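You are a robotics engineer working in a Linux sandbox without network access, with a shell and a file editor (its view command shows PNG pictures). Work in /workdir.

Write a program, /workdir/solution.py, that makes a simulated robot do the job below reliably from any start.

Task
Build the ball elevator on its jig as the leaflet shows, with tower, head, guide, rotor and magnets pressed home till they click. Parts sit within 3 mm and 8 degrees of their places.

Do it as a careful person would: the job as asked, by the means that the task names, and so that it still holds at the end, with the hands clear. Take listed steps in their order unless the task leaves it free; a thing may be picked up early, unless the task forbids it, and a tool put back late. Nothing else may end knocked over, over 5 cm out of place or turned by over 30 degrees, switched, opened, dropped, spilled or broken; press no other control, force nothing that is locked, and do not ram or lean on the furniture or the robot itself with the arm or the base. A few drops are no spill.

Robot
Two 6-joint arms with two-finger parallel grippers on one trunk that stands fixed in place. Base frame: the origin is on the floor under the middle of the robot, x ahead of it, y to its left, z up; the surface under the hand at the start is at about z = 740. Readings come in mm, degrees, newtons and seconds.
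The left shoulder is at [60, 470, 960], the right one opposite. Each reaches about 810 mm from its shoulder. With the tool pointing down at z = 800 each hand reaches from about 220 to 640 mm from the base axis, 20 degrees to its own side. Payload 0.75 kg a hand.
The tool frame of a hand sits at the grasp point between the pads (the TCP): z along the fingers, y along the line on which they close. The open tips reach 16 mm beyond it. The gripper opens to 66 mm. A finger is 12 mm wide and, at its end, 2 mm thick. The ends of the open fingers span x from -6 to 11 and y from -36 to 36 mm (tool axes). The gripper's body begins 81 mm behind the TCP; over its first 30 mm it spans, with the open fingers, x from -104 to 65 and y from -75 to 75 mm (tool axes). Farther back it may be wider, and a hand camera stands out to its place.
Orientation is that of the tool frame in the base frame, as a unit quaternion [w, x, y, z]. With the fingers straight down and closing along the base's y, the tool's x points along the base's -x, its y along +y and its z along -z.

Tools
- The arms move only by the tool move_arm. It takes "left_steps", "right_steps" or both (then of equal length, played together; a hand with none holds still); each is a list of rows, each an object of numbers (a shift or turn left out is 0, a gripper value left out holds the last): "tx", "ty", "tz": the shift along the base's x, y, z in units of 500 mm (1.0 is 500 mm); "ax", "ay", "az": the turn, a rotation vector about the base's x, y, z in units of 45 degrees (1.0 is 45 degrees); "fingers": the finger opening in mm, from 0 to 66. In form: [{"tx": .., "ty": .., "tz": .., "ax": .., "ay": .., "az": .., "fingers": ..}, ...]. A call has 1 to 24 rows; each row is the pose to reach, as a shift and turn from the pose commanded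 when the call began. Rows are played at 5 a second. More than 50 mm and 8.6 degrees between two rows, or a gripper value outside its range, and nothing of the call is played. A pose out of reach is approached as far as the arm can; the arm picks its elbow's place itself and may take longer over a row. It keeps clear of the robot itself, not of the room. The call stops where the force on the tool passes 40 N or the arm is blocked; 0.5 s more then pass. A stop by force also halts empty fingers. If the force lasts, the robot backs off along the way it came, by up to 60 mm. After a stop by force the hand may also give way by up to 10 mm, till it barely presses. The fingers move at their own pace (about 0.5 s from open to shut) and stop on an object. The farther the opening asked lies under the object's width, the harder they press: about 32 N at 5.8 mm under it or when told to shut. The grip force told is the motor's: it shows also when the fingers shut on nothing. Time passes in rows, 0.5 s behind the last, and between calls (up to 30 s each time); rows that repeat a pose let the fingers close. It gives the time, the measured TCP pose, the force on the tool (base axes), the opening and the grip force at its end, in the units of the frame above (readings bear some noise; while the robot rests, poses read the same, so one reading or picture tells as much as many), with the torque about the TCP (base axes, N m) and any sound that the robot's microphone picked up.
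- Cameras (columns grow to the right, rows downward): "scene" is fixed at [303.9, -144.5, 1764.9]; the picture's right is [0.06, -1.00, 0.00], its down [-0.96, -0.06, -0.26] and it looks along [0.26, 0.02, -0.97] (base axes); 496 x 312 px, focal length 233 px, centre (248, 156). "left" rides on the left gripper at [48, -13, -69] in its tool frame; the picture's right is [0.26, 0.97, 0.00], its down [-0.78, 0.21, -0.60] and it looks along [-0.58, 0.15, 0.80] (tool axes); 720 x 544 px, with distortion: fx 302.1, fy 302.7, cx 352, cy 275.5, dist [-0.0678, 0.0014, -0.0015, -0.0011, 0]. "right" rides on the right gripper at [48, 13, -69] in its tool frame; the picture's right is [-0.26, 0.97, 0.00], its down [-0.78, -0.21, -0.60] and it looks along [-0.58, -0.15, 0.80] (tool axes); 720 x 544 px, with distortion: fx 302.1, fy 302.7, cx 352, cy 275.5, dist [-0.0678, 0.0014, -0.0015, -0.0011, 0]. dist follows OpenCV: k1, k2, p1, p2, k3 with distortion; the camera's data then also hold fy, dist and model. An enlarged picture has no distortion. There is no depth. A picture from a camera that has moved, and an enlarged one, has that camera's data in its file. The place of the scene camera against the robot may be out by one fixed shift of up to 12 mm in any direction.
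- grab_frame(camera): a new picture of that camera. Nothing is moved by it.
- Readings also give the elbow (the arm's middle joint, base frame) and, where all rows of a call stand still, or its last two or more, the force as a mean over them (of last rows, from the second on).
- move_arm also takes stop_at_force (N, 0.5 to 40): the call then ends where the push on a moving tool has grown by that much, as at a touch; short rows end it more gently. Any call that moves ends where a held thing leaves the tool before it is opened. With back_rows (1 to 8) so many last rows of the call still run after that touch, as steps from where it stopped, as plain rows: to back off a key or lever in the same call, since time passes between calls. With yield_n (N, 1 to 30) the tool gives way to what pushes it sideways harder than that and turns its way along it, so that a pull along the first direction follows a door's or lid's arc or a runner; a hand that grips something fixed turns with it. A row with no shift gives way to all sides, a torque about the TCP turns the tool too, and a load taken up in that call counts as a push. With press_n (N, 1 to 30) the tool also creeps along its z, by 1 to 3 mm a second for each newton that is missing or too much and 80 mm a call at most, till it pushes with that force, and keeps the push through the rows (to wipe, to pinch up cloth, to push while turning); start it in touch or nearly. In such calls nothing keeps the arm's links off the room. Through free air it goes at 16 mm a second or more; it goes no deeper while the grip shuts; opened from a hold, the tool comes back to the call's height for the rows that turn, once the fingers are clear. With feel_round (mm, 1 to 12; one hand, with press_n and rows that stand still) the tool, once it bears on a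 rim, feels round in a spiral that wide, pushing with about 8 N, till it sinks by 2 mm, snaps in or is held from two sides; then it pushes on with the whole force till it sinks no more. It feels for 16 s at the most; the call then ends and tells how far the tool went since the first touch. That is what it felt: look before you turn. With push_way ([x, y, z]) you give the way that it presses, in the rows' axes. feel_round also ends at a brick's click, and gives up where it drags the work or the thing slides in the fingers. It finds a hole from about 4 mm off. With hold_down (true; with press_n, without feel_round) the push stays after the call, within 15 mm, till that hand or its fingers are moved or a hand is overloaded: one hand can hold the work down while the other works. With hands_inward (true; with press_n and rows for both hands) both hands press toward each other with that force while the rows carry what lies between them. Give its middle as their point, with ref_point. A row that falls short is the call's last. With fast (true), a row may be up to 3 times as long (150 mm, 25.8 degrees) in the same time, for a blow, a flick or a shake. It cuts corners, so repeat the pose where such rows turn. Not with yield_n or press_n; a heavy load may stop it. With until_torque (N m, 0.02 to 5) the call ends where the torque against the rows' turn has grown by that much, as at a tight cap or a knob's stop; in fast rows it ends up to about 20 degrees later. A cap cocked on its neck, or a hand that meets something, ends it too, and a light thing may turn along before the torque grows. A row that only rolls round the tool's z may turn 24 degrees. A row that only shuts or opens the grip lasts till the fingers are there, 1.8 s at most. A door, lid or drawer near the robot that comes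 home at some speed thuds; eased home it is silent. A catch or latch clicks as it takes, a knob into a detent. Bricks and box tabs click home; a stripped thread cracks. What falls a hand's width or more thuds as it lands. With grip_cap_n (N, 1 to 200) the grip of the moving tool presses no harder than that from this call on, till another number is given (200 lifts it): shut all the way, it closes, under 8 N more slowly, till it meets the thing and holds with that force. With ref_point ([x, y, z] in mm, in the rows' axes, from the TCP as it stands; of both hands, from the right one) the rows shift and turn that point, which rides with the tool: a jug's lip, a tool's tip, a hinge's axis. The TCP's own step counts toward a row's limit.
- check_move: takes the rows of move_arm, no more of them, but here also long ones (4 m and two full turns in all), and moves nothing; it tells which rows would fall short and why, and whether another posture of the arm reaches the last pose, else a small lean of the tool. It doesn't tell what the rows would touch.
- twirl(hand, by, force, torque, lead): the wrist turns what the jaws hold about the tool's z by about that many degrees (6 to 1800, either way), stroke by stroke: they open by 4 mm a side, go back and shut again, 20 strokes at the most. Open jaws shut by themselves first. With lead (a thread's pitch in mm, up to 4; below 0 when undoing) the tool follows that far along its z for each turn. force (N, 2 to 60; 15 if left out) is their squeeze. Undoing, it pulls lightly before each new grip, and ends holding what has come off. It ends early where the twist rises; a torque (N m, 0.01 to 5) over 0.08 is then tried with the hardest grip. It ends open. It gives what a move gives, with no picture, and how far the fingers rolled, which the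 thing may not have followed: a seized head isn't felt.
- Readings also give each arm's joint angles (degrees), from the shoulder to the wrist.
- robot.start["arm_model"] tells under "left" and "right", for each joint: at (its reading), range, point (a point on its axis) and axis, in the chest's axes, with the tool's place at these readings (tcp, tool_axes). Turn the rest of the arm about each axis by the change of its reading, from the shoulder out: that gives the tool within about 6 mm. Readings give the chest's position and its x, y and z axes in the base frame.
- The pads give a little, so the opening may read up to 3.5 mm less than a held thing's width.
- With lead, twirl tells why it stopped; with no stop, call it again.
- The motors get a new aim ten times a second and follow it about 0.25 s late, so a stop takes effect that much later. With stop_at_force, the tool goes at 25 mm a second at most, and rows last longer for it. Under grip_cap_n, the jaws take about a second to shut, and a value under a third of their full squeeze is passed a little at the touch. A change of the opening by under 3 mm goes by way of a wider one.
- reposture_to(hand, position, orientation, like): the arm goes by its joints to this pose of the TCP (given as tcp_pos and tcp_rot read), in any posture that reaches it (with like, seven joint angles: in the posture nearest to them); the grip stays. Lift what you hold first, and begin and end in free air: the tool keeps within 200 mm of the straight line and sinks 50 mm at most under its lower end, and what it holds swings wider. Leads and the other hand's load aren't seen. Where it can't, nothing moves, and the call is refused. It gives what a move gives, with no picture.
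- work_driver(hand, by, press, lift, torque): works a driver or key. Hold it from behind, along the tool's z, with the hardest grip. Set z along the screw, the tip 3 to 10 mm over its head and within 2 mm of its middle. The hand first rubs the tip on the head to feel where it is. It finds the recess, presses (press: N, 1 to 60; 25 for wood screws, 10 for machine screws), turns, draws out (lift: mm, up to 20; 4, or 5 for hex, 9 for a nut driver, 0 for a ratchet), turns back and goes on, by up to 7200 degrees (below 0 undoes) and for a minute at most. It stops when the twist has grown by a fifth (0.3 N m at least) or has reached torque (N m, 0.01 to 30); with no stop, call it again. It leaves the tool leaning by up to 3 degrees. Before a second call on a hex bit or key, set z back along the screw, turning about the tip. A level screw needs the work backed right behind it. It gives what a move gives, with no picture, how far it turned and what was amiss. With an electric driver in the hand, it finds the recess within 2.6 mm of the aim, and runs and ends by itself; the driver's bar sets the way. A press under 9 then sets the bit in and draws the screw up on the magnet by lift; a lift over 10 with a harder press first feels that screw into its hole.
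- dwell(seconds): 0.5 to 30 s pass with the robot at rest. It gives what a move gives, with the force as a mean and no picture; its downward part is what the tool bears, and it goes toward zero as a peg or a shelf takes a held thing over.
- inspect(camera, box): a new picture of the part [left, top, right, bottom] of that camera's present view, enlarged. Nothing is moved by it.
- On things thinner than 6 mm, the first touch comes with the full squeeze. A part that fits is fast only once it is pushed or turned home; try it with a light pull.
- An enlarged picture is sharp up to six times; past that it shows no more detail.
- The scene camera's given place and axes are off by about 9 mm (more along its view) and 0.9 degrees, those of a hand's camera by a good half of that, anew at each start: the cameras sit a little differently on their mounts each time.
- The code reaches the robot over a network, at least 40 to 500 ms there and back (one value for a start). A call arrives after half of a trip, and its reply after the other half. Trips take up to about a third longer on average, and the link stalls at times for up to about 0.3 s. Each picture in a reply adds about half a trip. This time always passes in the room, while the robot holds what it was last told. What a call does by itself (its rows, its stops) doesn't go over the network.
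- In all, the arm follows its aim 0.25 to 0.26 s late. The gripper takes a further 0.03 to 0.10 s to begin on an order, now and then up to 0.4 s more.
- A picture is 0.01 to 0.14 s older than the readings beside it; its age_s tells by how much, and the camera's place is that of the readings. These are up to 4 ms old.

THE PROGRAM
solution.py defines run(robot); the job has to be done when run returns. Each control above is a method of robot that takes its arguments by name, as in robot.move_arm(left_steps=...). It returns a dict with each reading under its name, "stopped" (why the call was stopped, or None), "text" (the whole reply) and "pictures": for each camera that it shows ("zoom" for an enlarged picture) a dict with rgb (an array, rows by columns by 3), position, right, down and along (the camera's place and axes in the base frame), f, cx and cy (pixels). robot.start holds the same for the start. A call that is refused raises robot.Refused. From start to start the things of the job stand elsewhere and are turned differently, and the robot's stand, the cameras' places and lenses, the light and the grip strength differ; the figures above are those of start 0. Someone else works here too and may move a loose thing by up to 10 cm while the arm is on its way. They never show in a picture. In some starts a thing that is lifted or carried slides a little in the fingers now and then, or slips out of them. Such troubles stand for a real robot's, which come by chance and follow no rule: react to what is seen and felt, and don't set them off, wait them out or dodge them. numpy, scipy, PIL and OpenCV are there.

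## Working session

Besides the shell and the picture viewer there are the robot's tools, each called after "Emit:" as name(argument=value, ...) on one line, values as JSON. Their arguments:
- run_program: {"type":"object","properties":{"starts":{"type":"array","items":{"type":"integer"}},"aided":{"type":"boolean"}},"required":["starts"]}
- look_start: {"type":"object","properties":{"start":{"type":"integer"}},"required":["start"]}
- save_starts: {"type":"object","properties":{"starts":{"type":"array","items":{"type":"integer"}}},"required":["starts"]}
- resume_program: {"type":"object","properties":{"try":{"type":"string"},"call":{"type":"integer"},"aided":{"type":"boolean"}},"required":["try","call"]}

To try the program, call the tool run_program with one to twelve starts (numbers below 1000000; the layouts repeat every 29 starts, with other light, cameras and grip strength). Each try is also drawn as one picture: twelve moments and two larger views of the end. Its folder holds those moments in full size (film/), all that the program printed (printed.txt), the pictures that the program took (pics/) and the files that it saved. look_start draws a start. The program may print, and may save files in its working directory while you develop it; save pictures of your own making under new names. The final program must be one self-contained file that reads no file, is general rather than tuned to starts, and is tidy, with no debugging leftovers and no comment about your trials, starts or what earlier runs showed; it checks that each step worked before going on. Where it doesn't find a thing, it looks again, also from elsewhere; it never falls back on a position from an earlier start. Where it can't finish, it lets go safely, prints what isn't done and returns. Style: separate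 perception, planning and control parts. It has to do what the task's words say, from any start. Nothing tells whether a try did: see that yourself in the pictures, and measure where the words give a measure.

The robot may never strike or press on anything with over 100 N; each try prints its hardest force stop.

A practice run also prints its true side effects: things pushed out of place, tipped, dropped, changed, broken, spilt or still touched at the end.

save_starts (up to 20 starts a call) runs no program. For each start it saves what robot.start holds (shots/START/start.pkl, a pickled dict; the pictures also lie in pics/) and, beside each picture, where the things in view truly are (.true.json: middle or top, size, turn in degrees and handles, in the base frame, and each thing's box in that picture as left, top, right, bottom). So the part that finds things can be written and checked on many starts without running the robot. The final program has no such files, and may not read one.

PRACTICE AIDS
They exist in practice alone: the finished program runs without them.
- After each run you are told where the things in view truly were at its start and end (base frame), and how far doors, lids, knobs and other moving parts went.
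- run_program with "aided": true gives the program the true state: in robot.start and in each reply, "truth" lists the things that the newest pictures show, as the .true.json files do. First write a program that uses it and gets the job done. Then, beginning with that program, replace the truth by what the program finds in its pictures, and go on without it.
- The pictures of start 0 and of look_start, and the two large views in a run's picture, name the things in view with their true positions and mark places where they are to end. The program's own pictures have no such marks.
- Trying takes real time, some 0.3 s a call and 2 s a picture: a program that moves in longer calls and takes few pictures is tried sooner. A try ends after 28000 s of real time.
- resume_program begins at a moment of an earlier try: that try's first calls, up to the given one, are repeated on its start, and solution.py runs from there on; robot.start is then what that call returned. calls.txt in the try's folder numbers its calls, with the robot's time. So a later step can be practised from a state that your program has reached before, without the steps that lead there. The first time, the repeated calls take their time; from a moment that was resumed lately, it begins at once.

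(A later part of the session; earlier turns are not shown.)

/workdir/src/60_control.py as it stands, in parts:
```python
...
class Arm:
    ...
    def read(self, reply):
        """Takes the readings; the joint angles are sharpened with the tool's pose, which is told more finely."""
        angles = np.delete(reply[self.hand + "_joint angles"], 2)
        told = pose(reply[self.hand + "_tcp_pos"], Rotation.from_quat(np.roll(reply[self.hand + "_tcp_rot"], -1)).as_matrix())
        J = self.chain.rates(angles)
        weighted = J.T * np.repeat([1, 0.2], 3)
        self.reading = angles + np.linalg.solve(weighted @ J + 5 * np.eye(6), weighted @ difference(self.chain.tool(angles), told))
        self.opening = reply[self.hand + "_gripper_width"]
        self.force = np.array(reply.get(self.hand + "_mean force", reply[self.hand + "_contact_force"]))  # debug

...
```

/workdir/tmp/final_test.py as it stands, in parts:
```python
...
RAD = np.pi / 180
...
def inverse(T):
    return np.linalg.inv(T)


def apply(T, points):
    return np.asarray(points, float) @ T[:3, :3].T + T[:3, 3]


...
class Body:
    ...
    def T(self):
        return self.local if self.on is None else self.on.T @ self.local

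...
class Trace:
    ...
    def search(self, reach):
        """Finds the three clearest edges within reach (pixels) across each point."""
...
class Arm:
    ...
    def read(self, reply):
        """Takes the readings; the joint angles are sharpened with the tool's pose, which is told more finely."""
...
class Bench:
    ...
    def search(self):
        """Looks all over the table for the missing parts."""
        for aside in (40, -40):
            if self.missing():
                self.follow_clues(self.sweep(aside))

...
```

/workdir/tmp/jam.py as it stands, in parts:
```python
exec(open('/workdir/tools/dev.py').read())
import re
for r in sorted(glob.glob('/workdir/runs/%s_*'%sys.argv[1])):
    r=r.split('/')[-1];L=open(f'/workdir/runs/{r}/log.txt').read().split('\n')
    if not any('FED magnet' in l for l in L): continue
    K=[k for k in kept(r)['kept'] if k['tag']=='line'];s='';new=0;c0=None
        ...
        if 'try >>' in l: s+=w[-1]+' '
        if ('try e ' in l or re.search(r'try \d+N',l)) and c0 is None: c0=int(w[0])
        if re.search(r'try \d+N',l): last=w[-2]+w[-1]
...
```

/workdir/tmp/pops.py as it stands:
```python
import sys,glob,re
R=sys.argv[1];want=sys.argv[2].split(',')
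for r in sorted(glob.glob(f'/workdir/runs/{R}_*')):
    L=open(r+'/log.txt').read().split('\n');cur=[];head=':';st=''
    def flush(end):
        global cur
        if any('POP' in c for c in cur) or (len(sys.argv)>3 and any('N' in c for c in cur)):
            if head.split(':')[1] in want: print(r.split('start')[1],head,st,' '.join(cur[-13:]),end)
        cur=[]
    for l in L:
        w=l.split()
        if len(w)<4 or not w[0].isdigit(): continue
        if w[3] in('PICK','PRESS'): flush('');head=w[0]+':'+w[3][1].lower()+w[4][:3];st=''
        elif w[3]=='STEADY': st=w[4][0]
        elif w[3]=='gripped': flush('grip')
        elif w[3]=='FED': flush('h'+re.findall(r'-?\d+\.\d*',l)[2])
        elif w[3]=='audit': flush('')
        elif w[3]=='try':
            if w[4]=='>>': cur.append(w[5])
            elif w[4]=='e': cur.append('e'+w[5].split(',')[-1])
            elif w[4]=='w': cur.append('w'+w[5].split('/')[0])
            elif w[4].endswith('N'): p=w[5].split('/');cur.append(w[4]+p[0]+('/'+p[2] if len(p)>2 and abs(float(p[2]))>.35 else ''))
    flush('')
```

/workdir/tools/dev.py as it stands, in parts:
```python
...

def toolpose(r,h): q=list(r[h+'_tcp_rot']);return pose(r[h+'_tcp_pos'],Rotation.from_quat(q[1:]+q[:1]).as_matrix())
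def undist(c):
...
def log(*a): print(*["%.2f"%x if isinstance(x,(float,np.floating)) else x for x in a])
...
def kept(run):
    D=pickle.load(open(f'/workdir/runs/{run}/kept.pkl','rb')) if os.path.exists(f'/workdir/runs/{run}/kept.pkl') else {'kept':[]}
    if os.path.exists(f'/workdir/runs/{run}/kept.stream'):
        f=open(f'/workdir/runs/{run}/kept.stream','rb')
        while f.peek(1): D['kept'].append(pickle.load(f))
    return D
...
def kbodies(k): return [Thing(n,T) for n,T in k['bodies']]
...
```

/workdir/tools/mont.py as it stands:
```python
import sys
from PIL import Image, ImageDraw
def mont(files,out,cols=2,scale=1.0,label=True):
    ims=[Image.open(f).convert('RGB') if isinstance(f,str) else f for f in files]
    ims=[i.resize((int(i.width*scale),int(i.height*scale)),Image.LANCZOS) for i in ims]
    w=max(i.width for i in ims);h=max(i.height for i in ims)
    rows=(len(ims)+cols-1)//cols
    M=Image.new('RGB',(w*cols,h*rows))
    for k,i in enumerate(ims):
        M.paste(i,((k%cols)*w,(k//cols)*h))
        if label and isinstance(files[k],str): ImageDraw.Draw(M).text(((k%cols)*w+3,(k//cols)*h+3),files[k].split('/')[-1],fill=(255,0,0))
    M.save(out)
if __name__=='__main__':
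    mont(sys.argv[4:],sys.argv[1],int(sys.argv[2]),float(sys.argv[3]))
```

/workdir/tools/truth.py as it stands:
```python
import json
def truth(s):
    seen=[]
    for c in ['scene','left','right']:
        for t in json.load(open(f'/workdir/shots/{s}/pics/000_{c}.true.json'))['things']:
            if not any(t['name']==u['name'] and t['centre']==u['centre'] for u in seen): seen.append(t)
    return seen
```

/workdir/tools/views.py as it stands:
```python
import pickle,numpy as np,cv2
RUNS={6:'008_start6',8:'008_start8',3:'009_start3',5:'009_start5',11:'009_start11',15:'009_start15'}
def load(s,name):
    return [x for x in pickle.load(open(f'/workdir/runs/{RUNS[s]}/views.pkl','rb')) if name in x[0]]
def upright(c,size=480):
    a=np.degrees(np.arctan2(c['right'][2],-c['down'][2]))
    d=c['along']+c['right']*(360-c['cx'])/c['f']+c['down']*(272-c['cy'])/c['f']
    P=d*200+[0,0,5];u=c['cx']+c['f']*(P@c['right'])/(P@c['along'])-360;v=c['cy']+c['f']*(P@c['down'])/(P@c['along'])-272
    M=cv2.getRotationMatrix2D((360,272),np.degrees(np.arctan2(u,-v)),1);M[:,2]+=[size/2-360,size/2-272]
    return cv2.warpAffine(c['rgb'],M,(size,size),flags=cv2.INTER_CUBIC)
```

```bash
cd /workdir && cp -r src tmp/src_047; python3 tmp/pops.py 047 imag,rmag,rgui,rhea,rrot,rtow all | cut -c1-150 | grep -v "imag  " | head -120
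```

```text
33 657:imag t e-.7 e-1.4 e-2.4 0N2.9 0N2.2 0N1.2 0N0.4 0N-0.1 0N-0.2 2N-1.2 SNAP 2N-2.1 POP h-1.8
33 760:imag t e-.7 e-2.0 0N4.1 0N3.7 2N3.1/0.5 2N0.6/0.4 1N0.2 3N-0.3 3N-0.4/0.4 h0.6
33 760:imag t 0N0.5 2N0.1 3N-0.2 3N-0.4 h-0.4
33 760:imag t e-.3 e-1.6 0N4.6 2N1.0 1N0.4 1N0.3 3N-0.4 3N-0.6 h0.7
33 760:imag t 0N0.6 2N-0.1/0.4 2N-0.4/0.4 3N-0.8 3N-0.7/0.4 h0.5
33 760:imag t e-.4 e-1.5 0N3.9 0N3.1 0N2.2 0N1.9 2N1.2 2N0.8 3N-0.1 3N-0.7 3N-0.9 h5.6
33 760:imag t e-.5 e-1.8 0N3.5 0N3.2 2N2.6 2N2.6 3N2.2 3N1.6 3N1.3 3N1.2 h4.9
33 760:imag t POP e-.7 h5.9
33 760:imag t e-.3 e-1.7 0N5.0/0.5 2N1.4/0.5 1N1.0/0.5 3N0.3/0.5 3N0.2/0.5 h0.5
33 760:imag t 0N8.2 0N7.5 0N7.4 2N7.2 
33 960:rhea  0N1.8 0N1.5 2N0.8 SNAP 2N0.8 
33 986:rhea  0N1.1 2N0.9 4N0.1 4N0.1 7N0.0 11N-0.0 15N-0.1 16N-0.2 
33 1016:imag t e-.4 e-1.6 0N4.8 2N1.2 1N-0.6 1N-1.5 1N-2.0 1N-2.2 SNAP 3N-3.5 h-3.6
33 1081:rhea  0N0.0 2N-0.1 4N-0.1 7N-0.3 11N-0.4 15N-0.5 16N-0.5 
33 1139:imag t e-.9 e-1.9 0N3.8 0N2.3 0N1.2 0N-0.5 0N-1.7/0.4 0N-2.9/0.5 0N-3.3/0.5 SNAP 2N-4.6/0.4 h-5.3
33 1279:imag t e-.7 e-1.6 0N3.8 0N2.3 0N1.6 0N0.4 0N-0.1 0N-0.4 2N-2.3 2N-2.4 3N-2.6 h0.5
33 1279:imag t 0N-0.1 0N-0.2 2N-2.2 1N-2.3 3N-2.8 3N-2.8 h0.5
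33 1279:imag t e-.5 e-2.1 0N3.8 0N2.9 0N1.9 0N0.1 0N-1.1 0N-2.4 0N-2.8 2N-3.0 3N-3.4 3N-3.7 h0.9
33 1279:imag t 0N0.6 2N-1.6 1N-1.9 3N-2.4 3N-2.6 h0.8
33 1279:imag t e-.7 e-2.1 0N3.5 0N1.5 0N0.3 0N-1.0 0N-1.9 0N-2.8 0N-3.1 2N-3.8/0.4 2N-3.9/0.4 3N-4.3 h0.6
33 1279:imag t 0N-0.6 0N-1.2 0N-1.6 2N-2.0 3N-2.2 h0.5
33 1279:imag t e.1 e-1.6 0N4.8 2N2.6 1N1.4 1N0.8 1N-0.1 1N-1.1 1N-2.2 1N-2.9 1N-3.7 1N-3.7 3N-3.9/0.4 h2.
33 1279:imag t 0N1.5 2N-0.4 2N-1.5 2N-2.1 2N-2.3 3N-3.0 3N-2.7 h2.
33 1279:imag t e-.8 e-2.1 0N3.8 0N2.9 0N2.3/0.4 0N1.3 0N0.7 0N-0.3 0N-0.9 0N-1.4/0.4 2N-3.9 1N-3.9/0.4 3N-4.2 h1.4
33 1279:imag t 0N0.6 0N0.3 2N-1.8 
34 812:imag t e-.0 e-.7 e-1.9 0N4.7 2N3.9 2N3.5 3N0.1 2N-1.7 SNAP 2N-2.8 h-2.5
34 876:rhea  0N-0.6 2N-1.1 4N-1.2 7N-1.2 11N-1.4 15N-1.6 16N-1.6 
34 907:imag t e-.7 e-2.2 0N3.2 0N2.2 0N0.9 0N-0.1 0N-1.0 0N-1.8 SNAP 0N-2.3 h-2.7
34 971:imag t e-.3 e-2.2 0N3.8 0N2.9 0N2.3 0N1.9 2N-1.0 1N-2.6 1N-3.6 1N-3.9 3N-5.2 SNAP h-0.7
35 452:rtow  0N0.6 SNAP 2N-0.4 
35 781:imag t e-.1 e-1.5 0N4.2 0N3.3 0N3.0 2N-0.7 1N-2.2 1N-4.1 h1.2
35 781:imag t 0N-0.5 0N-0.7 2N-2.6 2N-4.3 h0.8
35 781:imag t e-.5 e-1.1 e-2.6 0N3.8 2N3.2 2N2.8 3N1.4 3N-0.1 3N-1.0 3N-1.6 3N-2.2/0.6 3N-2.3/0.7 POP h0.2
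35 781:imag t 0N-1.2 0N-2.2 0N-2.3 2N-2.5 3N-2.5 h0.9
35 781:imag t e-.5 e-2.3 0N2.2 0N0.5 0N0.1 2N-0.9 2N-1.1 3N-1.4 3N-1.6/0.4 h0.6
35 781:imag t 0N-0.8 0N-1.2 2N-1.5 3N-1.6 h0.7
35 781:imag t 0N11.1 2N10.9 
35 943:rhea  0N0.3 0N0.3 2N-0.3 2N-0.4 4N-0.6 7N-0.7 11N-0.8 15N-0.8 16N-0.9 POP 
35 974:rhea  SNAP grip
35 974:rhea  0N0.2 2N0.1 4N0.1 7N-0.3 11N-0.6 15N-0.7 16N-0.7 
35 1005:rrot t 0N0.6 2N-0.5 2N-0.4 4N-0.2/0.5 5N-0.3/0.4 
35 1049:imag t e-.3 e-2.2 0N3.4 0N3.0 2N1.1 2N-0.4 2N-1.5 2N-4.3 h1.9
35 1049:imag t 0N-0.2 0N-2.0 0N-3.5 0N-4.8 h-0.
35 1049:imag t 0N7.6 0N7.6 2N7.4 
35 1151:rhea  0N0.3 2N0.2 4N0.1 7N-0.3 11N-0.4 15N-0.6 16N-0.6 POP 
35 1180:rtow  SNAP 0N-0.4 
35 1201:imag t e-.7 e-2.0 0N3.7 0N3.4 2N0.6 1N-1.2 SNAP 1N-2.4 h-2.5
35 1292:imag t e-.4 e-1.1 e-3.6 0N1.9 0N0.7 0N-1.1 0N-1.9 SNAP 0N-2.4 h-3.
35 1381:imag t e-.2 e-1.6 0N4.1 0N2.5 0N1.5 0N0.2 0N-0.8 0N-1.8 0N-2.2 SNAP 2N-4.4 h-4.2
37 804:imag t e-.6 e-.9 e-1.7 0N4.3 0N3.8 2N2.1 2N1.4 2N-0.3 2N-1.8 2N-3.1 2N-3.8 2N-3.9 3N-4.0 h-2.8
37 804:imag t 0N-4.0 h2.4
37 804:imag t 0N3.3 0N1.8 0N1.0 0N0.0 0N-1.0 0N-1.5 0N-2.2 0N-2.7 0N-2.7 2N-3.3 POP 2N-4.0 SNAP h0.4
37 804:imag t 0N-0.1 0N-0.2 2N-1.3 2N-1.8 2N-1.9 3N-2.1 h-0.9
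37 804:imag t e-.8 e-2.2 0N3.1 0N2.3 0N0.0 0N-0.4 2N-1.9 2N-3.4 2N-4.0 h0.4
37 804:imag t 0N-0.3 0N-0.6 2N-1.4 2N-1.5 3N-1.7 h-0.5
37 804:imag t e-.5 e-1.8 0N3.9 0N3.5 2N0.7 1N-1.7 0N-2.5 0N-3.5 0N-3.7 2N-3.9 3N-4.2 h0.9
37 804:imag t 0N0.2 0N0.0 2N-1.3 2N-1.7 3N-1.6 h-0.8
37 804:imag t 0N7.2 0N7.0 2N6.9 
37 1003:rhea  0N0.3 2N0.2 4N0.0 7N-1.0 7N-1.1 11N-1.3 15N-1.3 16N-1.4 
37 1033:imag t e.1 e-.7 e-2.9 0N2.6 0N2.0 0N1.6 2N0.1 2N-0.4 3N-0.9 3N-1.4 3N-1.6 SNAP h-0.6
37 1098:rhea  0N-0.2 2N-0.5 4N-0.5 7N-0.7 11N-0.7 15N-0.9 16N-1.0 
37 1127:imag t e-.7 e-1.9 0N3.3 0N2.4 0N1.1 0N0.1 0N-0.3 SNAP 2N-2.9 h-2.3
37 1190:imag t e.1 e-1.6 0N4.0 0N2.7 0N1.6 0N0.5 0N-0.4 0N-0.6 SNAP 2N-3.3/-0.5 h-1.9
38 782:imag t e-.5 e-1.2 e-3.4 0N3.1 2N1.3 2N-0.4 2N-1.1 2N-1.5 3N-2.0 3N-2.4 3N-3.2 3N-3.7/0.4 3N-3.8/0.5 h-0.6
38 782:imag t 0N-0.9 2N-2.2 2N-2.4 3N-2.5 h0.6
38 782:imag t e-.3 e-1.8 0N4.2 0N3.9 2N2.7 2N2.5 3N2.0/0.5 3N1.8/0.7 h0.3
38 782:imag t 0N1.3 2N1.2 3N0.9 h0.4
38 782:imag t e-.0 e-1.3 e-2.5 0N4.2 2N3.5 2N3.5/0.5 3N3.4/0.5 h2.5
38 782:imag t 0N3.0 2N2.9 3N2.7 h2.
39 612:rhea  0N0.3 2N0.1 4N0.0 7N-0.1 11N-0.2 15N-0.3 16N-0.3 
39 779:imag t e-.3 e-1.5 e-5.5 0N-0.7 0N-0.8 SNAP 2N-2.2 h-2.1
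39 837:imag t e-.4 e-2.4 0N3.6 0N2.2 0N1.5 0N0.7 0N-0.7 SNAP 0N-1.9 h-1.6
39 926:imag t e-.8 e-1.6 0N4.1 0N3.0 0N2.0 0N0.9 0N0.1 0N-0.4 SNAP 2N-2.3 h-2.4
40 628:imag t e-.3 e-1.9 0N3.9 0N2.8 0N2.0 0N1.1 0N0.7 SNAP 2N-0.4 h-0.7
40 687:imag t e-1.1 e-1.9 0N3.6 0N3.1 0N2.5 0N0.9 0N-0.5 0N-1.8 0N-2.3 0N-2.5 2N-3.4 2N-3.5 3N-4.2 h0.5
40 687:imag t 0N-0.4 0N-0.9 0N-2.0 0N-2.5 2N-3.4 2N-3.9 3N-4.5 h0.6
40 687:imag t e-.9 e-2.3 0N3.0 0N2.4 0N1.4 0N0.1 0N-1.4 0N-2.5 0N-3.5 0N-3.8 2N-5.1 h1.
40 687:imag t 0N-0.2 0N-1.6 0N-2.6 0N-2.8 2N-3.8 2N-4.2 h0.8
40 687:imag t e-.4 e-2.0 0N3.9 0N3.6 2N2.7 2N2.4 3N2.0 3N2.0 h6.9
40 687:imag t e-.8 e-1.5 0N4.8 2N0.1/-1.0 1N-1.1/-0.9 1N-2.7/-0.8 1N-2.9/-0.5 3N-3.8/-0.4 3N-3.7 h0.2
40 687:imag t 0N-0.8 0N-1.8 0N-2.5 0N-2.6 2N-3.7 2N-4.0 h0.5
40 687:imag t e-1.2 e-2.5 0N3.4 0N3.0 2N-1.3/-0.9 1N-3.3/-0.8 1N-3.1 3N-4.3 h0.8
40 687:imag t e-.6 e-1.7 0N3.9 0N2.1 0N0.5 0N-1.1 0N-1.8/0.4 0N-2.3/0.4 0N-2.2/0.5 2N-3.0/0.5 2N-3.3/0.5 3N-3.7/0.4 3N-3.8/0.4 h0.6
40 687:imag t 0N-0.8 0N-1.6 0N-1.7 2N-2.4 2N-2.7 3N-3.5 3N-3.8 h0.4
40 687:imag t e-.4 e-2.1 0N3.7 0N2.6 0N1.3 0N0.4 0N-0.5 0N-1.4 0N-2.0 0N-2.0 2N-2.9 2N-3.0 3N-3.3 h0.3
40 687:imag t 0N-1.0 0N-1.3 2N-2.9 2N-3.3 3N-3.3 h0.4
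40 687:imag t e-.1 e-1.7 0N3.5 0N2.7 0N1.8 0N0.3 0N-0.6 0N-1.3 0N-1.6 2N-3.1 2N-3.1 3N-3.7 3N-4.0 h0.7
40 687:imag t 0N-0.2 0N-0.5 2N-2.6 1N-2.7 3N-3.3 3N-3.5 h0.5
40 687:imag t e-.7 e-2.2 0N3.2 0N1.9 0N0.4 0N-0.5 0N-1.2 0N-2.9 0N-4.0 h0.5
40 687:imag t 0N-1.0 0N-2.3 0N-2.4 2N-3.7 2N-3.7 3N-4.5 h0.4
40 687:imag t 0N5.7 0N5.4 2N5.4 
40 1049:imag t e-.5 e-2.1 0N3.9 0N2.8 0N1.9 0N0.9 0N-0.2 0N-1.4 0N-2.4 0N-2.9 0N-3.4 2N-4.8 h0.6
40 1049:imag t 0N0.0 0N-0.2 2N-3.0 1N-3.7 1N-3.4 3N-4.2 h0.7
40 1049:imag t e-1.7 0N3.5 0N1.9 0N0.1 0N-1.6 0N-2.4 0N-3.0 0N-2.8/0.5 2N-3.5/0.4 2N-3.7/0.4 3N-4.1 h0.7
40 1049:imag t 0N-0.5 0N-1.1 0N-1.8 0N-2.1 2N-3.1 2N-3.0 3N-3.8 3N-4.2 h0.7
40 1049:imag t e-.2 e-2.2 0N3.5 0N2.8 0N1.6 0N0.5 0N-0.4 0N-1.6 0N-2.3 0N-2.6 2N-3.7 2N-4.1 h0.8
40 1049:imag t 0N-0.6 0N-1.4 0N-1.9 2N-3.5 2N-3.6 3N-3.9 3N-4.2 h0.7
40 1049:imag t e-1.3 e-2.1 0N3.4 0N1.7 0N-0.0 0N-1.1 0N-2.3 0N-3.1 0N-3.1/0.5 2N-3.5/0.6 3N-3.9/0.5 3N-4.2/0.5 h0.8
40 1049:imag t 0N-0.5 0N-1.4 0N-1.7 2N-3.1 2N-3.2 3N-3.6 3N-3.6/0.4 h0.6
40 1049:imag t e.2 e-1.1 e-5.2 0N0.0 0N-1.4 0N-2.4 0N-3.4 0N-3.5 2N-4.2/0.4 h1.3
40 1049:imag t 0N0.3 0N-0.7 0N-1.1 2N-2.2 2N-2.4 3N-3.1 3N-3.3/0.5 h1.
40 1049:imag t e-.5 e-1.7 0N4.1 0N3.4 0N2.6 0N2.1 2N-1.0 1N-1.6 1N-1.9 3N-3.0 3N-3.1 h1.1
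40 1049:imag t 0N-0.0 0N-1.0 0N-1.5 0N-1.6 2N-2.0 3N-2.8 3N-3.2 3N-3.3 h1.
40 1049:imag t e-.8 e-1.6 0N4.2 0N3.5 0N3.1 2N0.9/-0.4 1N-1.3/-0.4 0N-1.7 2N-2.4 2N-2.6 3N-3.1 3N-3.4 h1.2
40 1049:imag t 0N-0.1 0N-0.6 0N-1.0 2N-1.9 2N-2.2 3N-2.6 3N-2.8 h1.
40 1049:imag t e-.5 e-2.1 0N4.1 2N2.5 2N-0.9 1N-3.1 0N-3.0 2N-4.2 h1.3
40 1049:imag t 0N0.3 0N-0.3/0.4 0N-1.3/0.4 0N-1.8 2N-3.0 2N-3.3 3N-3.6 3N-4.1 h0.8
40 1049:imag t 0N5.6 0N5.6 2N5.6 
41 675:rgui  0N2.2 2N1.9 4N1.6 7N0.7 7N0.5 8N0.4 
41 763:imag t e-.1 e-1.9 0N4.5 2N2.1 1N0.5 1N0.2 SNAP 3N-1.1 h-1.1
41 877:imag t e.4 e-1.7 0N3.7 0N2.9 0N2.2 0N1.3 0N0.7 SNAP 0N0.2 h-0.1
41 967:imag t e-.5 e-2.8 0N2.5 0N2.0 0N0.9 0N0.0 0N-0.7 0N-1.1 2N-2.3 2N-2.7 3N-3.0 3N-3.1 h0.5
41 967:imag t 0N0.5 2N-1.0 2N-1.1 3N-1.4 3N-1.6 h0.1
41 967:imag t e-.3 e-2.2 0N3.1 0N1.8 0N0.9 0N0.1 0N-0.4 2N-1.3 2N-1.5 3N-1.7 h0.
41 967:imag t 0N0.5 2N-0.0 3N-0.5 3N-0.5 h0.
41 967:imag t e-1.1 e-2.5 0N3.0 0N1.9 0N0.5 0N-0.3 0N-0.6 2N-1.4 2N-1.6 3N-2.4 3N-2.7 3N-2.6 h0.
41 967:imag t 0N-0.3 2N-0.5 3N-0.8 h-0.1
41 967:imag t e-.2 e-1.3 e-4.7 0N0.5 0N-0.8 0N-1.3 0N-1.3 2N-1.9 2N-2.3 3N-2.3 h0.5
41 967:imag t 0N-0.2 0N-0.5 2N-1.3 2N-1.8 3N-2.0 h0.4
41 967:imag t e-.3 e-2.3 0N3.2 0N2.2 0N1.5 0N0.2 0N-1.0 0N-1.8 0N-2.2 2N-3.4 2N-3.7 3N-4.7 h0.1
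```

```bash
cd /workdir && export OMP_NUM_THREADS=1; cat > tmp/jam2.py <<'E'
exec(open('/workdir/tools/dev.py').read())
import re
for r in sorted(glob.glob('/workdir/runs/%s_*'%sys.argv[1])):
    r=r.split('/')[-1];L=open(f'/workdir/runs/{r}/log.txt').read().split('\n')
    if not any('FED magnet' in l for l in L): continue
    K=[k for k in kept(r)['kept'] if k['tag']=='line'];s='';n=0;c0=None;last=''
    M={m[0]:m[3] for m in pickle.load(open(f'/workdir/runs/{r}/moves.pkl','rb'))}
    for l in L:
        w=l.split()
        if 'PICK' in l or 'STEADY' in l: s='';c0=None;last=''
        if 'PICK' in l: n=0
        if 'try >>' in l: s+=w[-1]+' '
        if ('try e ' in l or re.search(r'try \d+N',l)) and c0 is None: c0=int(w[0])
        if re.search(r'try \d+N',l): last=w[-2]+w[-1];c1=int(w[0])
        if 'FED magnet' in l and c0 and last and (n<3 or 'SNAP' in s):
            n+=1
            k=[k for k in K if k['call']<=c0][-1];k2=[k for k in K if k['call']<=int(w[0])][-1];h=k['hand']
            R=lambda c:Rotation.from_quat(np.roll(M[max(x for x in M if x<=c)][h+'_tcp_rot'],-1)).as_matrix()
            P=lambda c:np.array(M[max(x for x in M if x<=c)][h+'_tcp_pos'])
            B=kbodies(k);J=B[0].T;g=lambda B,kind:[b for b in B if b.kind==kind][-1]
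            ax=lambda T:(J[:3,:3].T@T[:3,2])[1:]/RAD
            m=g(B,'magnet');pos=apply(inverse(J),m.centre);side='L' if pos[1]>20 else 'R' if pos[1]<-20 else 'D'
            end=R(c1)@R(k['call']).T@m.T[:3,:3];cl=J[:3,:3].T@k['screens'][0][0][:3,1]
            F=np.array(M[c1][h+'_contact_force'])@J[:3,:3]
            print(r[2:].replace('_start',':'),w[0],side,'rot%.1f,%.1f'%tuple(ax(g(B,'rotor').T)),'>%.1f,%.1f'%tuple(ax(g(kbodies(k2),'rotor').T)) if k2 is not k else '','mag%.1f,%.1f'%tuple(ax(end)),'cl%.1f'%abs(cl[2]),last,'F%.0f,%.0f,%.0f'%tuple(F),s)
        if 'FED' in l: s='';c0=None;last=''
E
timeout 500 python3 tmp/jam2.py '047'; timeout 500 python3 tmp/jam2.py '046' | head -48
```

```text
7:33 709 D rot-1.3,-0.9  mag-1.4,-0.9 cl0.3 2N-2.1/1.1/0.2 F-6,0,1 SNAP POP 
7:33 816 D rot0.6,-2.2 >0.0,-2.3 mag0.3,-1.9 cl0.3 3N-0.4/0.2/0.4 F-5,3,-1 
7:33 823 D rot0.0,-2.3 >0.2,-2.3 mag0.6,-2.1 cl0.3 3N-0.4/0.8/0.3 F-6,3,0 
7:33 840 D rot-0.3,-2.8 >-0.3,-2.9 mag-0.4,-2.3 cl0.3 3N-0.6/0.5/0.0 F-7,4,-1 
7:33 1071 D rot0.4,-3.1  mag0.3,-2.9 cl0.0 3N-3.5/0.7/0.3 F-5,2,2 SNAP 
7:33 1196 R rot0.5,-2.6  mag0.4,-2.9 cl0.7 2N-4.6/2.8/0.4 F-4,3,4 SNAP 
7:33 1333 L rot1.2,-3.0 >1.1,-1.7 mag1.3,-2.7 cl0.3 3N-2.6/0.3/0.3 F-11,7,3 
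7:33 1342 L rot1.1,-1.7 >0.6,-0.5 mag1.8,-2.5 cl0.3 3N-2.8/0.6/0.2 F-12,8,3 
7:33 1363 L rot0.0,-2.2 >1.9,-1.8 mag0.7,-1.9 cl0.2 3N-3.7/0.4/0.2 F-11,5,3 
7:34 866 D rot-0.2,-1.8  mag-0.6,-1.2 cl0.3 2N-2.8/1.6/-0.2 F-9,-6,0 SNAP 
7:34 960 R rot0.7,-3.0  mag0.8,-3.2 cl0.5 0N-2.3/0.1/0.3 F-8,-5,4 SNAP 
7:34 1026 L rot-1.4,-2.8  mag-1.6,-3.1 cl0.3 3N-5.2/0.5/-0.1 F-9,-5,2 SNAP 
7:35 833 D rot0.1,-0.8 >0.3,-0.5 mag0.6,-1.3 cl0.0 1N-4.1/0.3/0.1 F-10,5,2 
7:35 840 D rot0.3,-0.5 >0.3,-0.3 mag0.8,-1.1 cl0.0 2N-4.3/0.2/0.0 F-10,5,3 
7:35 869 D rot0.4,-0.2 >-0.1,0.2 mag0.7,0.2 cl0.0 3N-2.3/1.8/0.7 F-20,7,4 POP 
7:35 1102 D rot-0.8,-1.6 >-0.4,-1.4 mag-1.1,-2.1 cl0.0 2N-4.3/1.3/0.2 F-6,4,3 
7:35 1109 D rot-0.4,-1.4 >-0.9,-1.3 mag-1.3,-2.5 cl0.0 0N-4.8/0.5/0.1 F-7,5,3 
7:35 1251 D rot0.3,-2.1  mag0.2,-1.9 cl0.3 1N-2.4/0.7/0.3 F-8,5,4 SNAP 
7:35 1343 L rot0.3,-2.4  mag0.2,-2.5 cl0.3 0N-2.4/0.9/0.3 F-6,5,4 SNAP 
7:35 1434 R rot0.9,-1.6  mag0.9,-1.7 cl0.0 2N-4.4/1.0/-0.0 F-8,3,3 SNAP 
7:37 871 D rot0.1,-1.4 >0.3,-0.9 mag-0.3,-1.2 cl0.2 3N-4.0/1.3/0.1 F-15,-9,5 
7:37 875 D rot0.3,-0.9 >1.4,-2.5 mag-0.6,-1.2 cl0.2 0N-4.0/1.6/0.0 F-4,-5,2 
7:37 898 D rot0.0,-2.0 >0.2,-3.3 mag-0.5,-2.6 cl0.2 2N-4.0/1.1/0.1 F-9,-4,4 POP SNAP 
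7:37 1087 D rot1.1,-3.1  mag0.8,-3.2 cl0.0 3N-1.6/1.9/-0.1 F-8,-4,1 SNAP 
7:37 1180 R rot0.1,-3.6  mag0.1,-3.6 cl0.0 2N-2.9/0.4/-0.3 F-6,-4,3 SNAP 
7:37 1243 L rot0.2,-3.0  mag0.1,-3.2 cl0.0 2N-3.3/0.9/-0.5 F-4,0,2 SNAP 
7:38 836 D rot0.0,-1.1 >-0.7,-3.4 mag-0.3,0.1 cl0.9 3N-3.8/1.9/0.5 F-14,-6,3 
7:38 843 D rot-0.7,-3.4 >-1.5,-5.2 mag-0.5,0.2 cl0.9 3N-2.5/1.7/0.0 F-11,-3,2 
7:38 862 D rot-0.6,-4.2 >-0.6,-1.2 mag-1.3,-4.0 cl0.9 3N1.8/1.2/0.7 F-15,-7,5 
7:39 829 D rot-1.3,0.2  mag-1.2,0.1 cl0.0 2N-2.2/0.6/0.2 F-8,-6,4 SNAP 
7:39 886 R rot-0.3,-2.3  mag-0.3,-2.4 cl0.3 0N-1.9/0.9/0.0 F-6,-4,3 SNAP 
7:39 975 L rot-1.0,-1.8  mag-0.8,-1.6 cl0.5 2N-2.3/0.3/0.0 F-7,-5,3 SNAP 
7:40 679 D rot-0.5,-1.7  mag-0.6,-1.5 cl0.0 2N-0.4/1.1/0.2 F-6,-3,2 SNAP 
7:40 744 R rot-0.9,-2.3 >-0.1,-1.7 mag-1.6,-2.5 cl0.3 3N-4.2/0.8/0.1 F-18,-7,2 
7:40 754 R rot-0.1,-1.7 >0.1,-1.1 mag-1.9,-2.5 cl0.3 3N-4.5/0.9/0.1 F-20,-8,4 
7:40 774 R rot0.9,-1.0 >0.4,-1.1 mag0.4,-1.0 cl0.2 2N-5.1/0.5/-0.0 F-13,-6,1 
7:40 1103 R rot0.1,-2.0 >-0.5,-0.6 mag-0.2,-2.0 cl0.3 2N-4.8/1.0/0.0 F-13,-6,0 
7:40 1112 R rot-0.5,-0.6 >-0.3,-0.0 mag-0.4,-2.0 cl0.3 3N-4.2/0.7/0.1 F-17,-8,2 
7:40 1134 R rot0.8,0.1 >-0.9,-1.8 mag-0.1,0.1 cl0.3 3N-4.1/0.3/0.3 F-18,-8,3 
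7:41 815 D rot-2.0,-1.2  mag-2.2,-1.0 cl0.0 3N-1.1/0.7/0.0 F-8,-3,3 SNAP 
7:41 927 R rot-0.9,-1.8  mag-1.0,-1.9 cl0.3 0N0.2/0.9/0.1 F-7,-5,2 SNAP 
7:41 1025 L rot-0.8,-2.0 >1.6,-1.7 mag-1.3,-1.8 cl0.2 3N-3.1/2.1/-0.0 F-12,-5,1 
7:41 1033 L rot1.6,-1.7 >2.4,-0.0 mag-1.1,-1.9 cl0.3 3N-1.6/1.3/-0.0 F-14,-6,2 
7:41 1052 L rot1.5,-1.9 >2.5,0.3 mag1.2,-1.9 cl0.3 3N-1.7/1.3/-0.1 F-14,-6,1 
7:46 769 D rot0.5,-2.6  mag0.6,-2.4 cl0.0 2N-1.8/1.0/0.2 F-6,-4,1 SNAP 
7:46 834 L rot-0.6,-5.4 >1.6,-5.0 mag-0.8,-5.4 cl0.2 1N-4.0/1.5/0.0 F-4,-2,3 
7:46 842 L rot1.6,-5.0  mag-1.0,-5.2 cl0.2 3N-3.3/0.9/-0.1 F-7,-3,2 SNAP 
7:46 906 R rot0.1,-4.8  mag-0.3,-4.8 cl0.0 2N-3.1/1.6/0.1 F-7,-3,3 SNAP 
6:1 916 D rot-0.7,-0.5 >-1.1,-1.3 mag-1.0,-0.3 cl0.0 2N-0.6/1.0/0.2 F-7,-3,2 SNAP 
6:1 987 R rot-0.8,-1.8 >-2.4,0.5 mag-0.7,-2.0 cl0.9 0N-4.2/0.8/0.2 F-4,-3,3 
6:1 1012 R rot0.4,-3.4 >-1.6,-0.7 mag0.9,-3.7 cl0.9 0N-6.4/1.6/0.1 F-7,-3,5 
6:1 1027 R rot-1.6,-0.7 >-4.1,1.0 mag0.9,-3.3 cl0.9 4N-2.5/2.8/0.0 F-8,-1,3 POP SNAP,SNAP 
6:1 1095 L rot-2.4,-2.8 >0.6,0.1 mag-2.9,-2.7 cl0.3 2N-3.0/1.3/0.2 F-5,-1,2 SNAP 
6:10 687 D rot0.1,-0.6 >-0.1,-1.2 mag0.6,-0.2 cl0.0 3N-0.5/1.9/0.3 F-11,-6,2 
6:10 699 D rot-0.1,-1.2 >0.1,-1.5 mag0.6,0.6 cl0.0 4N0.0/1.4/0.8 F-9,-4,2 
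6:10 706 D rot0.1,-1.5 >-0.0,-1.7 mag0.7,0.7 cl0.0 4N0.1/1.6/0.8 F-11,-5,2 POP 
6:10 826 D rot-0.5,-2.6 >-0.1,-3.0 mag-0.3,-2.9 cl0.0 0N-0.5/0.8/0.3 F-8,-6,3 SNAP 
6:10 894 R rot0.6,-2.4 >-1.4,0.4 mag0.7,-2.8 cl0.3 1N-3.3/0.7/0.4 F-8,-6,4 SNAP 
6:10 962 L rot-1.6,-2.5 >1.0,-0.6 mag-1.9,-2.8 cl0.0 2N-3.2/1.0/0.3 F-7,-4,3 SNAP 
6:10 985 L rot-1.9,-2.3 >3.4,8.6 mag-1.8,-2.6 cl0.0 2N-4.1/1.1/0.1 F-8,-6,3 POP 
6:11 750 D rot-1.6,-1.0 >-0.6,-0.7 mag-1.7,-0.8 cl0.0 2N-0.5/0.6/0.1 F-10,-7,4 SNAP 
6:11 819 R rot-0.6,-0.3 >-1.8,-0.4 mag-0.3,0.1 cl0.3 0N-0.7/0.5/0.4 F-7,-6,3 SNAP 
6:11 894 L rot-1.9,-1.8 >2.1,1.4 mag-2.3,-1.8 cl0.2 3N-4.2/1.5/0.1 F-12,-7,1 POP 
6:13 856 D rot-0.1,-1.1 >-1.1,-1.2 mag-0.5,-1.1 cl0.5 0N-1.0/0.4/0.5 F-6,1,3 POP SNAP,SNAP 
6:13 925 L rot-0.2,-1.9 >2.2,-0.5 mag-0.6,-2.3 cl0.9 0N-3.3/1.1/0.1 F-8,1,4 SNAP 
6:13 992 R rot0.5,-1.5 >-1.4,0.3 mag0.8,-1.5 cl0.5 0N-2.7/2.0/0.2 F-8,-0,3 SNAP 
6:15 659 D rot-0.0,0.3 >-0.5,-1.0 mag-0.3,0.4 cl0.3 2N-1.9/0.7/0.1 F-5,-5,2 SNAP 
6:15 726 R rot-0.1,-2.2 >-1.2,-0.1 mag0.1,-2.6 cl0.0 1N-2.8/1.3/1.0 F-6,-9,5 SNAP 
6:15 794 L rot-0.7,-1.6 >1.0,-0.7 mag-1.2,-2.0 cl0.3 2N-1.8/0.7/0.2 F-5,-4,2 SNAP 
6:16 692 D rot-1.0,-1.1 >-0.7,-0.9 mag-1.1,-1.1 cl0.0 2N-0.6/0.9/0.4 F-6,-5,3 POP,SNAP 
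6:16 697 D rot-0.7,-0.9 >-0.4,-0.9 mag-1.1,-1.1 cl0.0 0N0.2/1.0/0.1 F-5,-6,4 POP 
6:16 1015 R rot-0.5,-2.8 >-1.3,-1.2 mag-0.4,-3.2 cl0.2 0N-1.8/0.8/0.1 F-5,-6,4 SNAP 
6:16 1084 L rot-0.6,-1.7 >0.6,-0.0 mag-0.8,-1.3 cl0.3 2N-1.8/1.0/0.1 F-6,-5,3 SNAP 
6:18 597 D rot-1.1,-0.4 >-0.9,-0.6 mag-1.6,-0.4 cl0.7 2N-1.6/0.8/0.1 F-8,2,3 SNAP 
6:18 661 L rot-1.2,-2.9 >1.5,0.2 mag-1.4,-3.0 cl0.2 0N-2.9/1.3/0.2 F-12,3,4 SNAP 
6:18 914 R rot-0.0,-1.5 >-1.6,0.6 mag-0.1,-1.2 cl0.9 2N-2.3/0.7/-0.3 F-10,2,3 SNAP 
6:2 803 D rot0.3,-1.7 >-0.0,-1.2 mag0.3,-1.4 cl0.7 0N1.5/0.6/0.1 F-8,0,4 SNAP POP 
6:2 808 D rot-0.0,-1.2 >-0.3,-2.3 mag0.3,-0.8 cl0.7 0N-0.7/1.6/0.6 F-13,2,6 POP 
6:2 1107 R rot-0.6,-1.3 >-1.5,0.3 mag-0.6,-1.6 cl0.3 0N-1.0/0.6/0.2 F-8,2,2 SNAP 
6:2 1177 L rot-1.3,-2.1 >1.4,-0.2 mag-1.6,-2.1 cl0.5 0N-3.1/1.1/0.1 F-8,3,3 SNAP 
6:3 702 D rot0.3,-0.5 >0.3,-0.9 mag-0.1,-0.4 cl0.0 2N-0.2/0.8/0.3 F-5,-5,3 POP,SNAP 
6:3 716 D rot0.3,-0.9 >1.6,-2.1 mag-0.2,0.1 cl0.0 4N-1.3/1.3/0.1 F-8,-4,0 
6:3 732 D rot1.6,-2.1 >2.0,-5.2 mag-0.3,0.3 cl0.0 4N-4.3/0.2/-0.1 F-9,-5,2 
6:3 878 R rot0.5,-3.2 >-1.8,-0.2 mag0.7,-3.1 cl0.0 1N-3.2/0.4/0.3 F-7,-7,4 SNAP 
6:3 951 L rot-1.4,-2.8 >1.8,0.2 mag-1.5,-2.9 cl0.3 3N-4.1/1.3/0.2 F-4,-3,2 POP SNAP 
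6:4 743 D rot-0.4,-1.8 >-0.0,-2.5 mag0.1,-1.8 cl0.3 3N-3.6/0.1/0.3 F-4,-0,0 SNAP 
6:4 851 R rot0.7,-3.3 >-1.9,0.1 mag0.7,-3.4 cl0.7 2N-5.0/1.9/0.3 F-4,4,2 
6:4 862 R rot-1.9,0.1 >-2.4,0.2 mag-18.5,-24.7 cl0.7 2N-4.1/0.9/0.5 F-4,3,1 
6:4 871 R rot-2.4,0.2 >-2.8,0.3 mag-18.0,-25.3 cl0.7 4N-4.1/0.5/0.6 F-8,2,1 POP SNAP 
6:4 893 R rot-1.4,-3.0 >-1.4,0.7 mag-2.0,-2.9 cl0.7 1N-5.1/1.7/0.4 F-4,6,1 SNAP 
6:4 1076 L rot-0.8,-2.6 >-0.9,-2.5 mag-0.8,-3.3 cl0.3 0N-5.8/1.8/0.3 F-2,3,2 
6:6 879 D rot-0.5,-0.6 >-0.3,0.2 mag-0.4,-0.3 cl0.0 2N-2.6/0.5/0.1 F-9,4,3 POP SNAP 
6:6 884 D rot-0.3,0.2 >0.0,0.0 mag-0.9,-0.3 cl0.0 0N-1.5/0.9/-0.2 F-6,4,3 POP SNAP 
6:6 889 D rot0.0,0.0 >0.1,0.0 mag-1.2,-0.3 cl0.0 0N-1.1/0.7/0.1 F-7,5,4 POP 
6:6 1137 L rot0.3,-3.4 >1.6,-1.8 mag0.1,-3.4 cl0.2 0N-3.9/1.2/0.2 F-7,5,4 SNAP 
6:6 1243 R rot1.4,-2.9 >-1.1,-1.2 mag1.5,-3.3 cl0.2 2N-4.4/1.0/-0.1 F-7,2,4 
```

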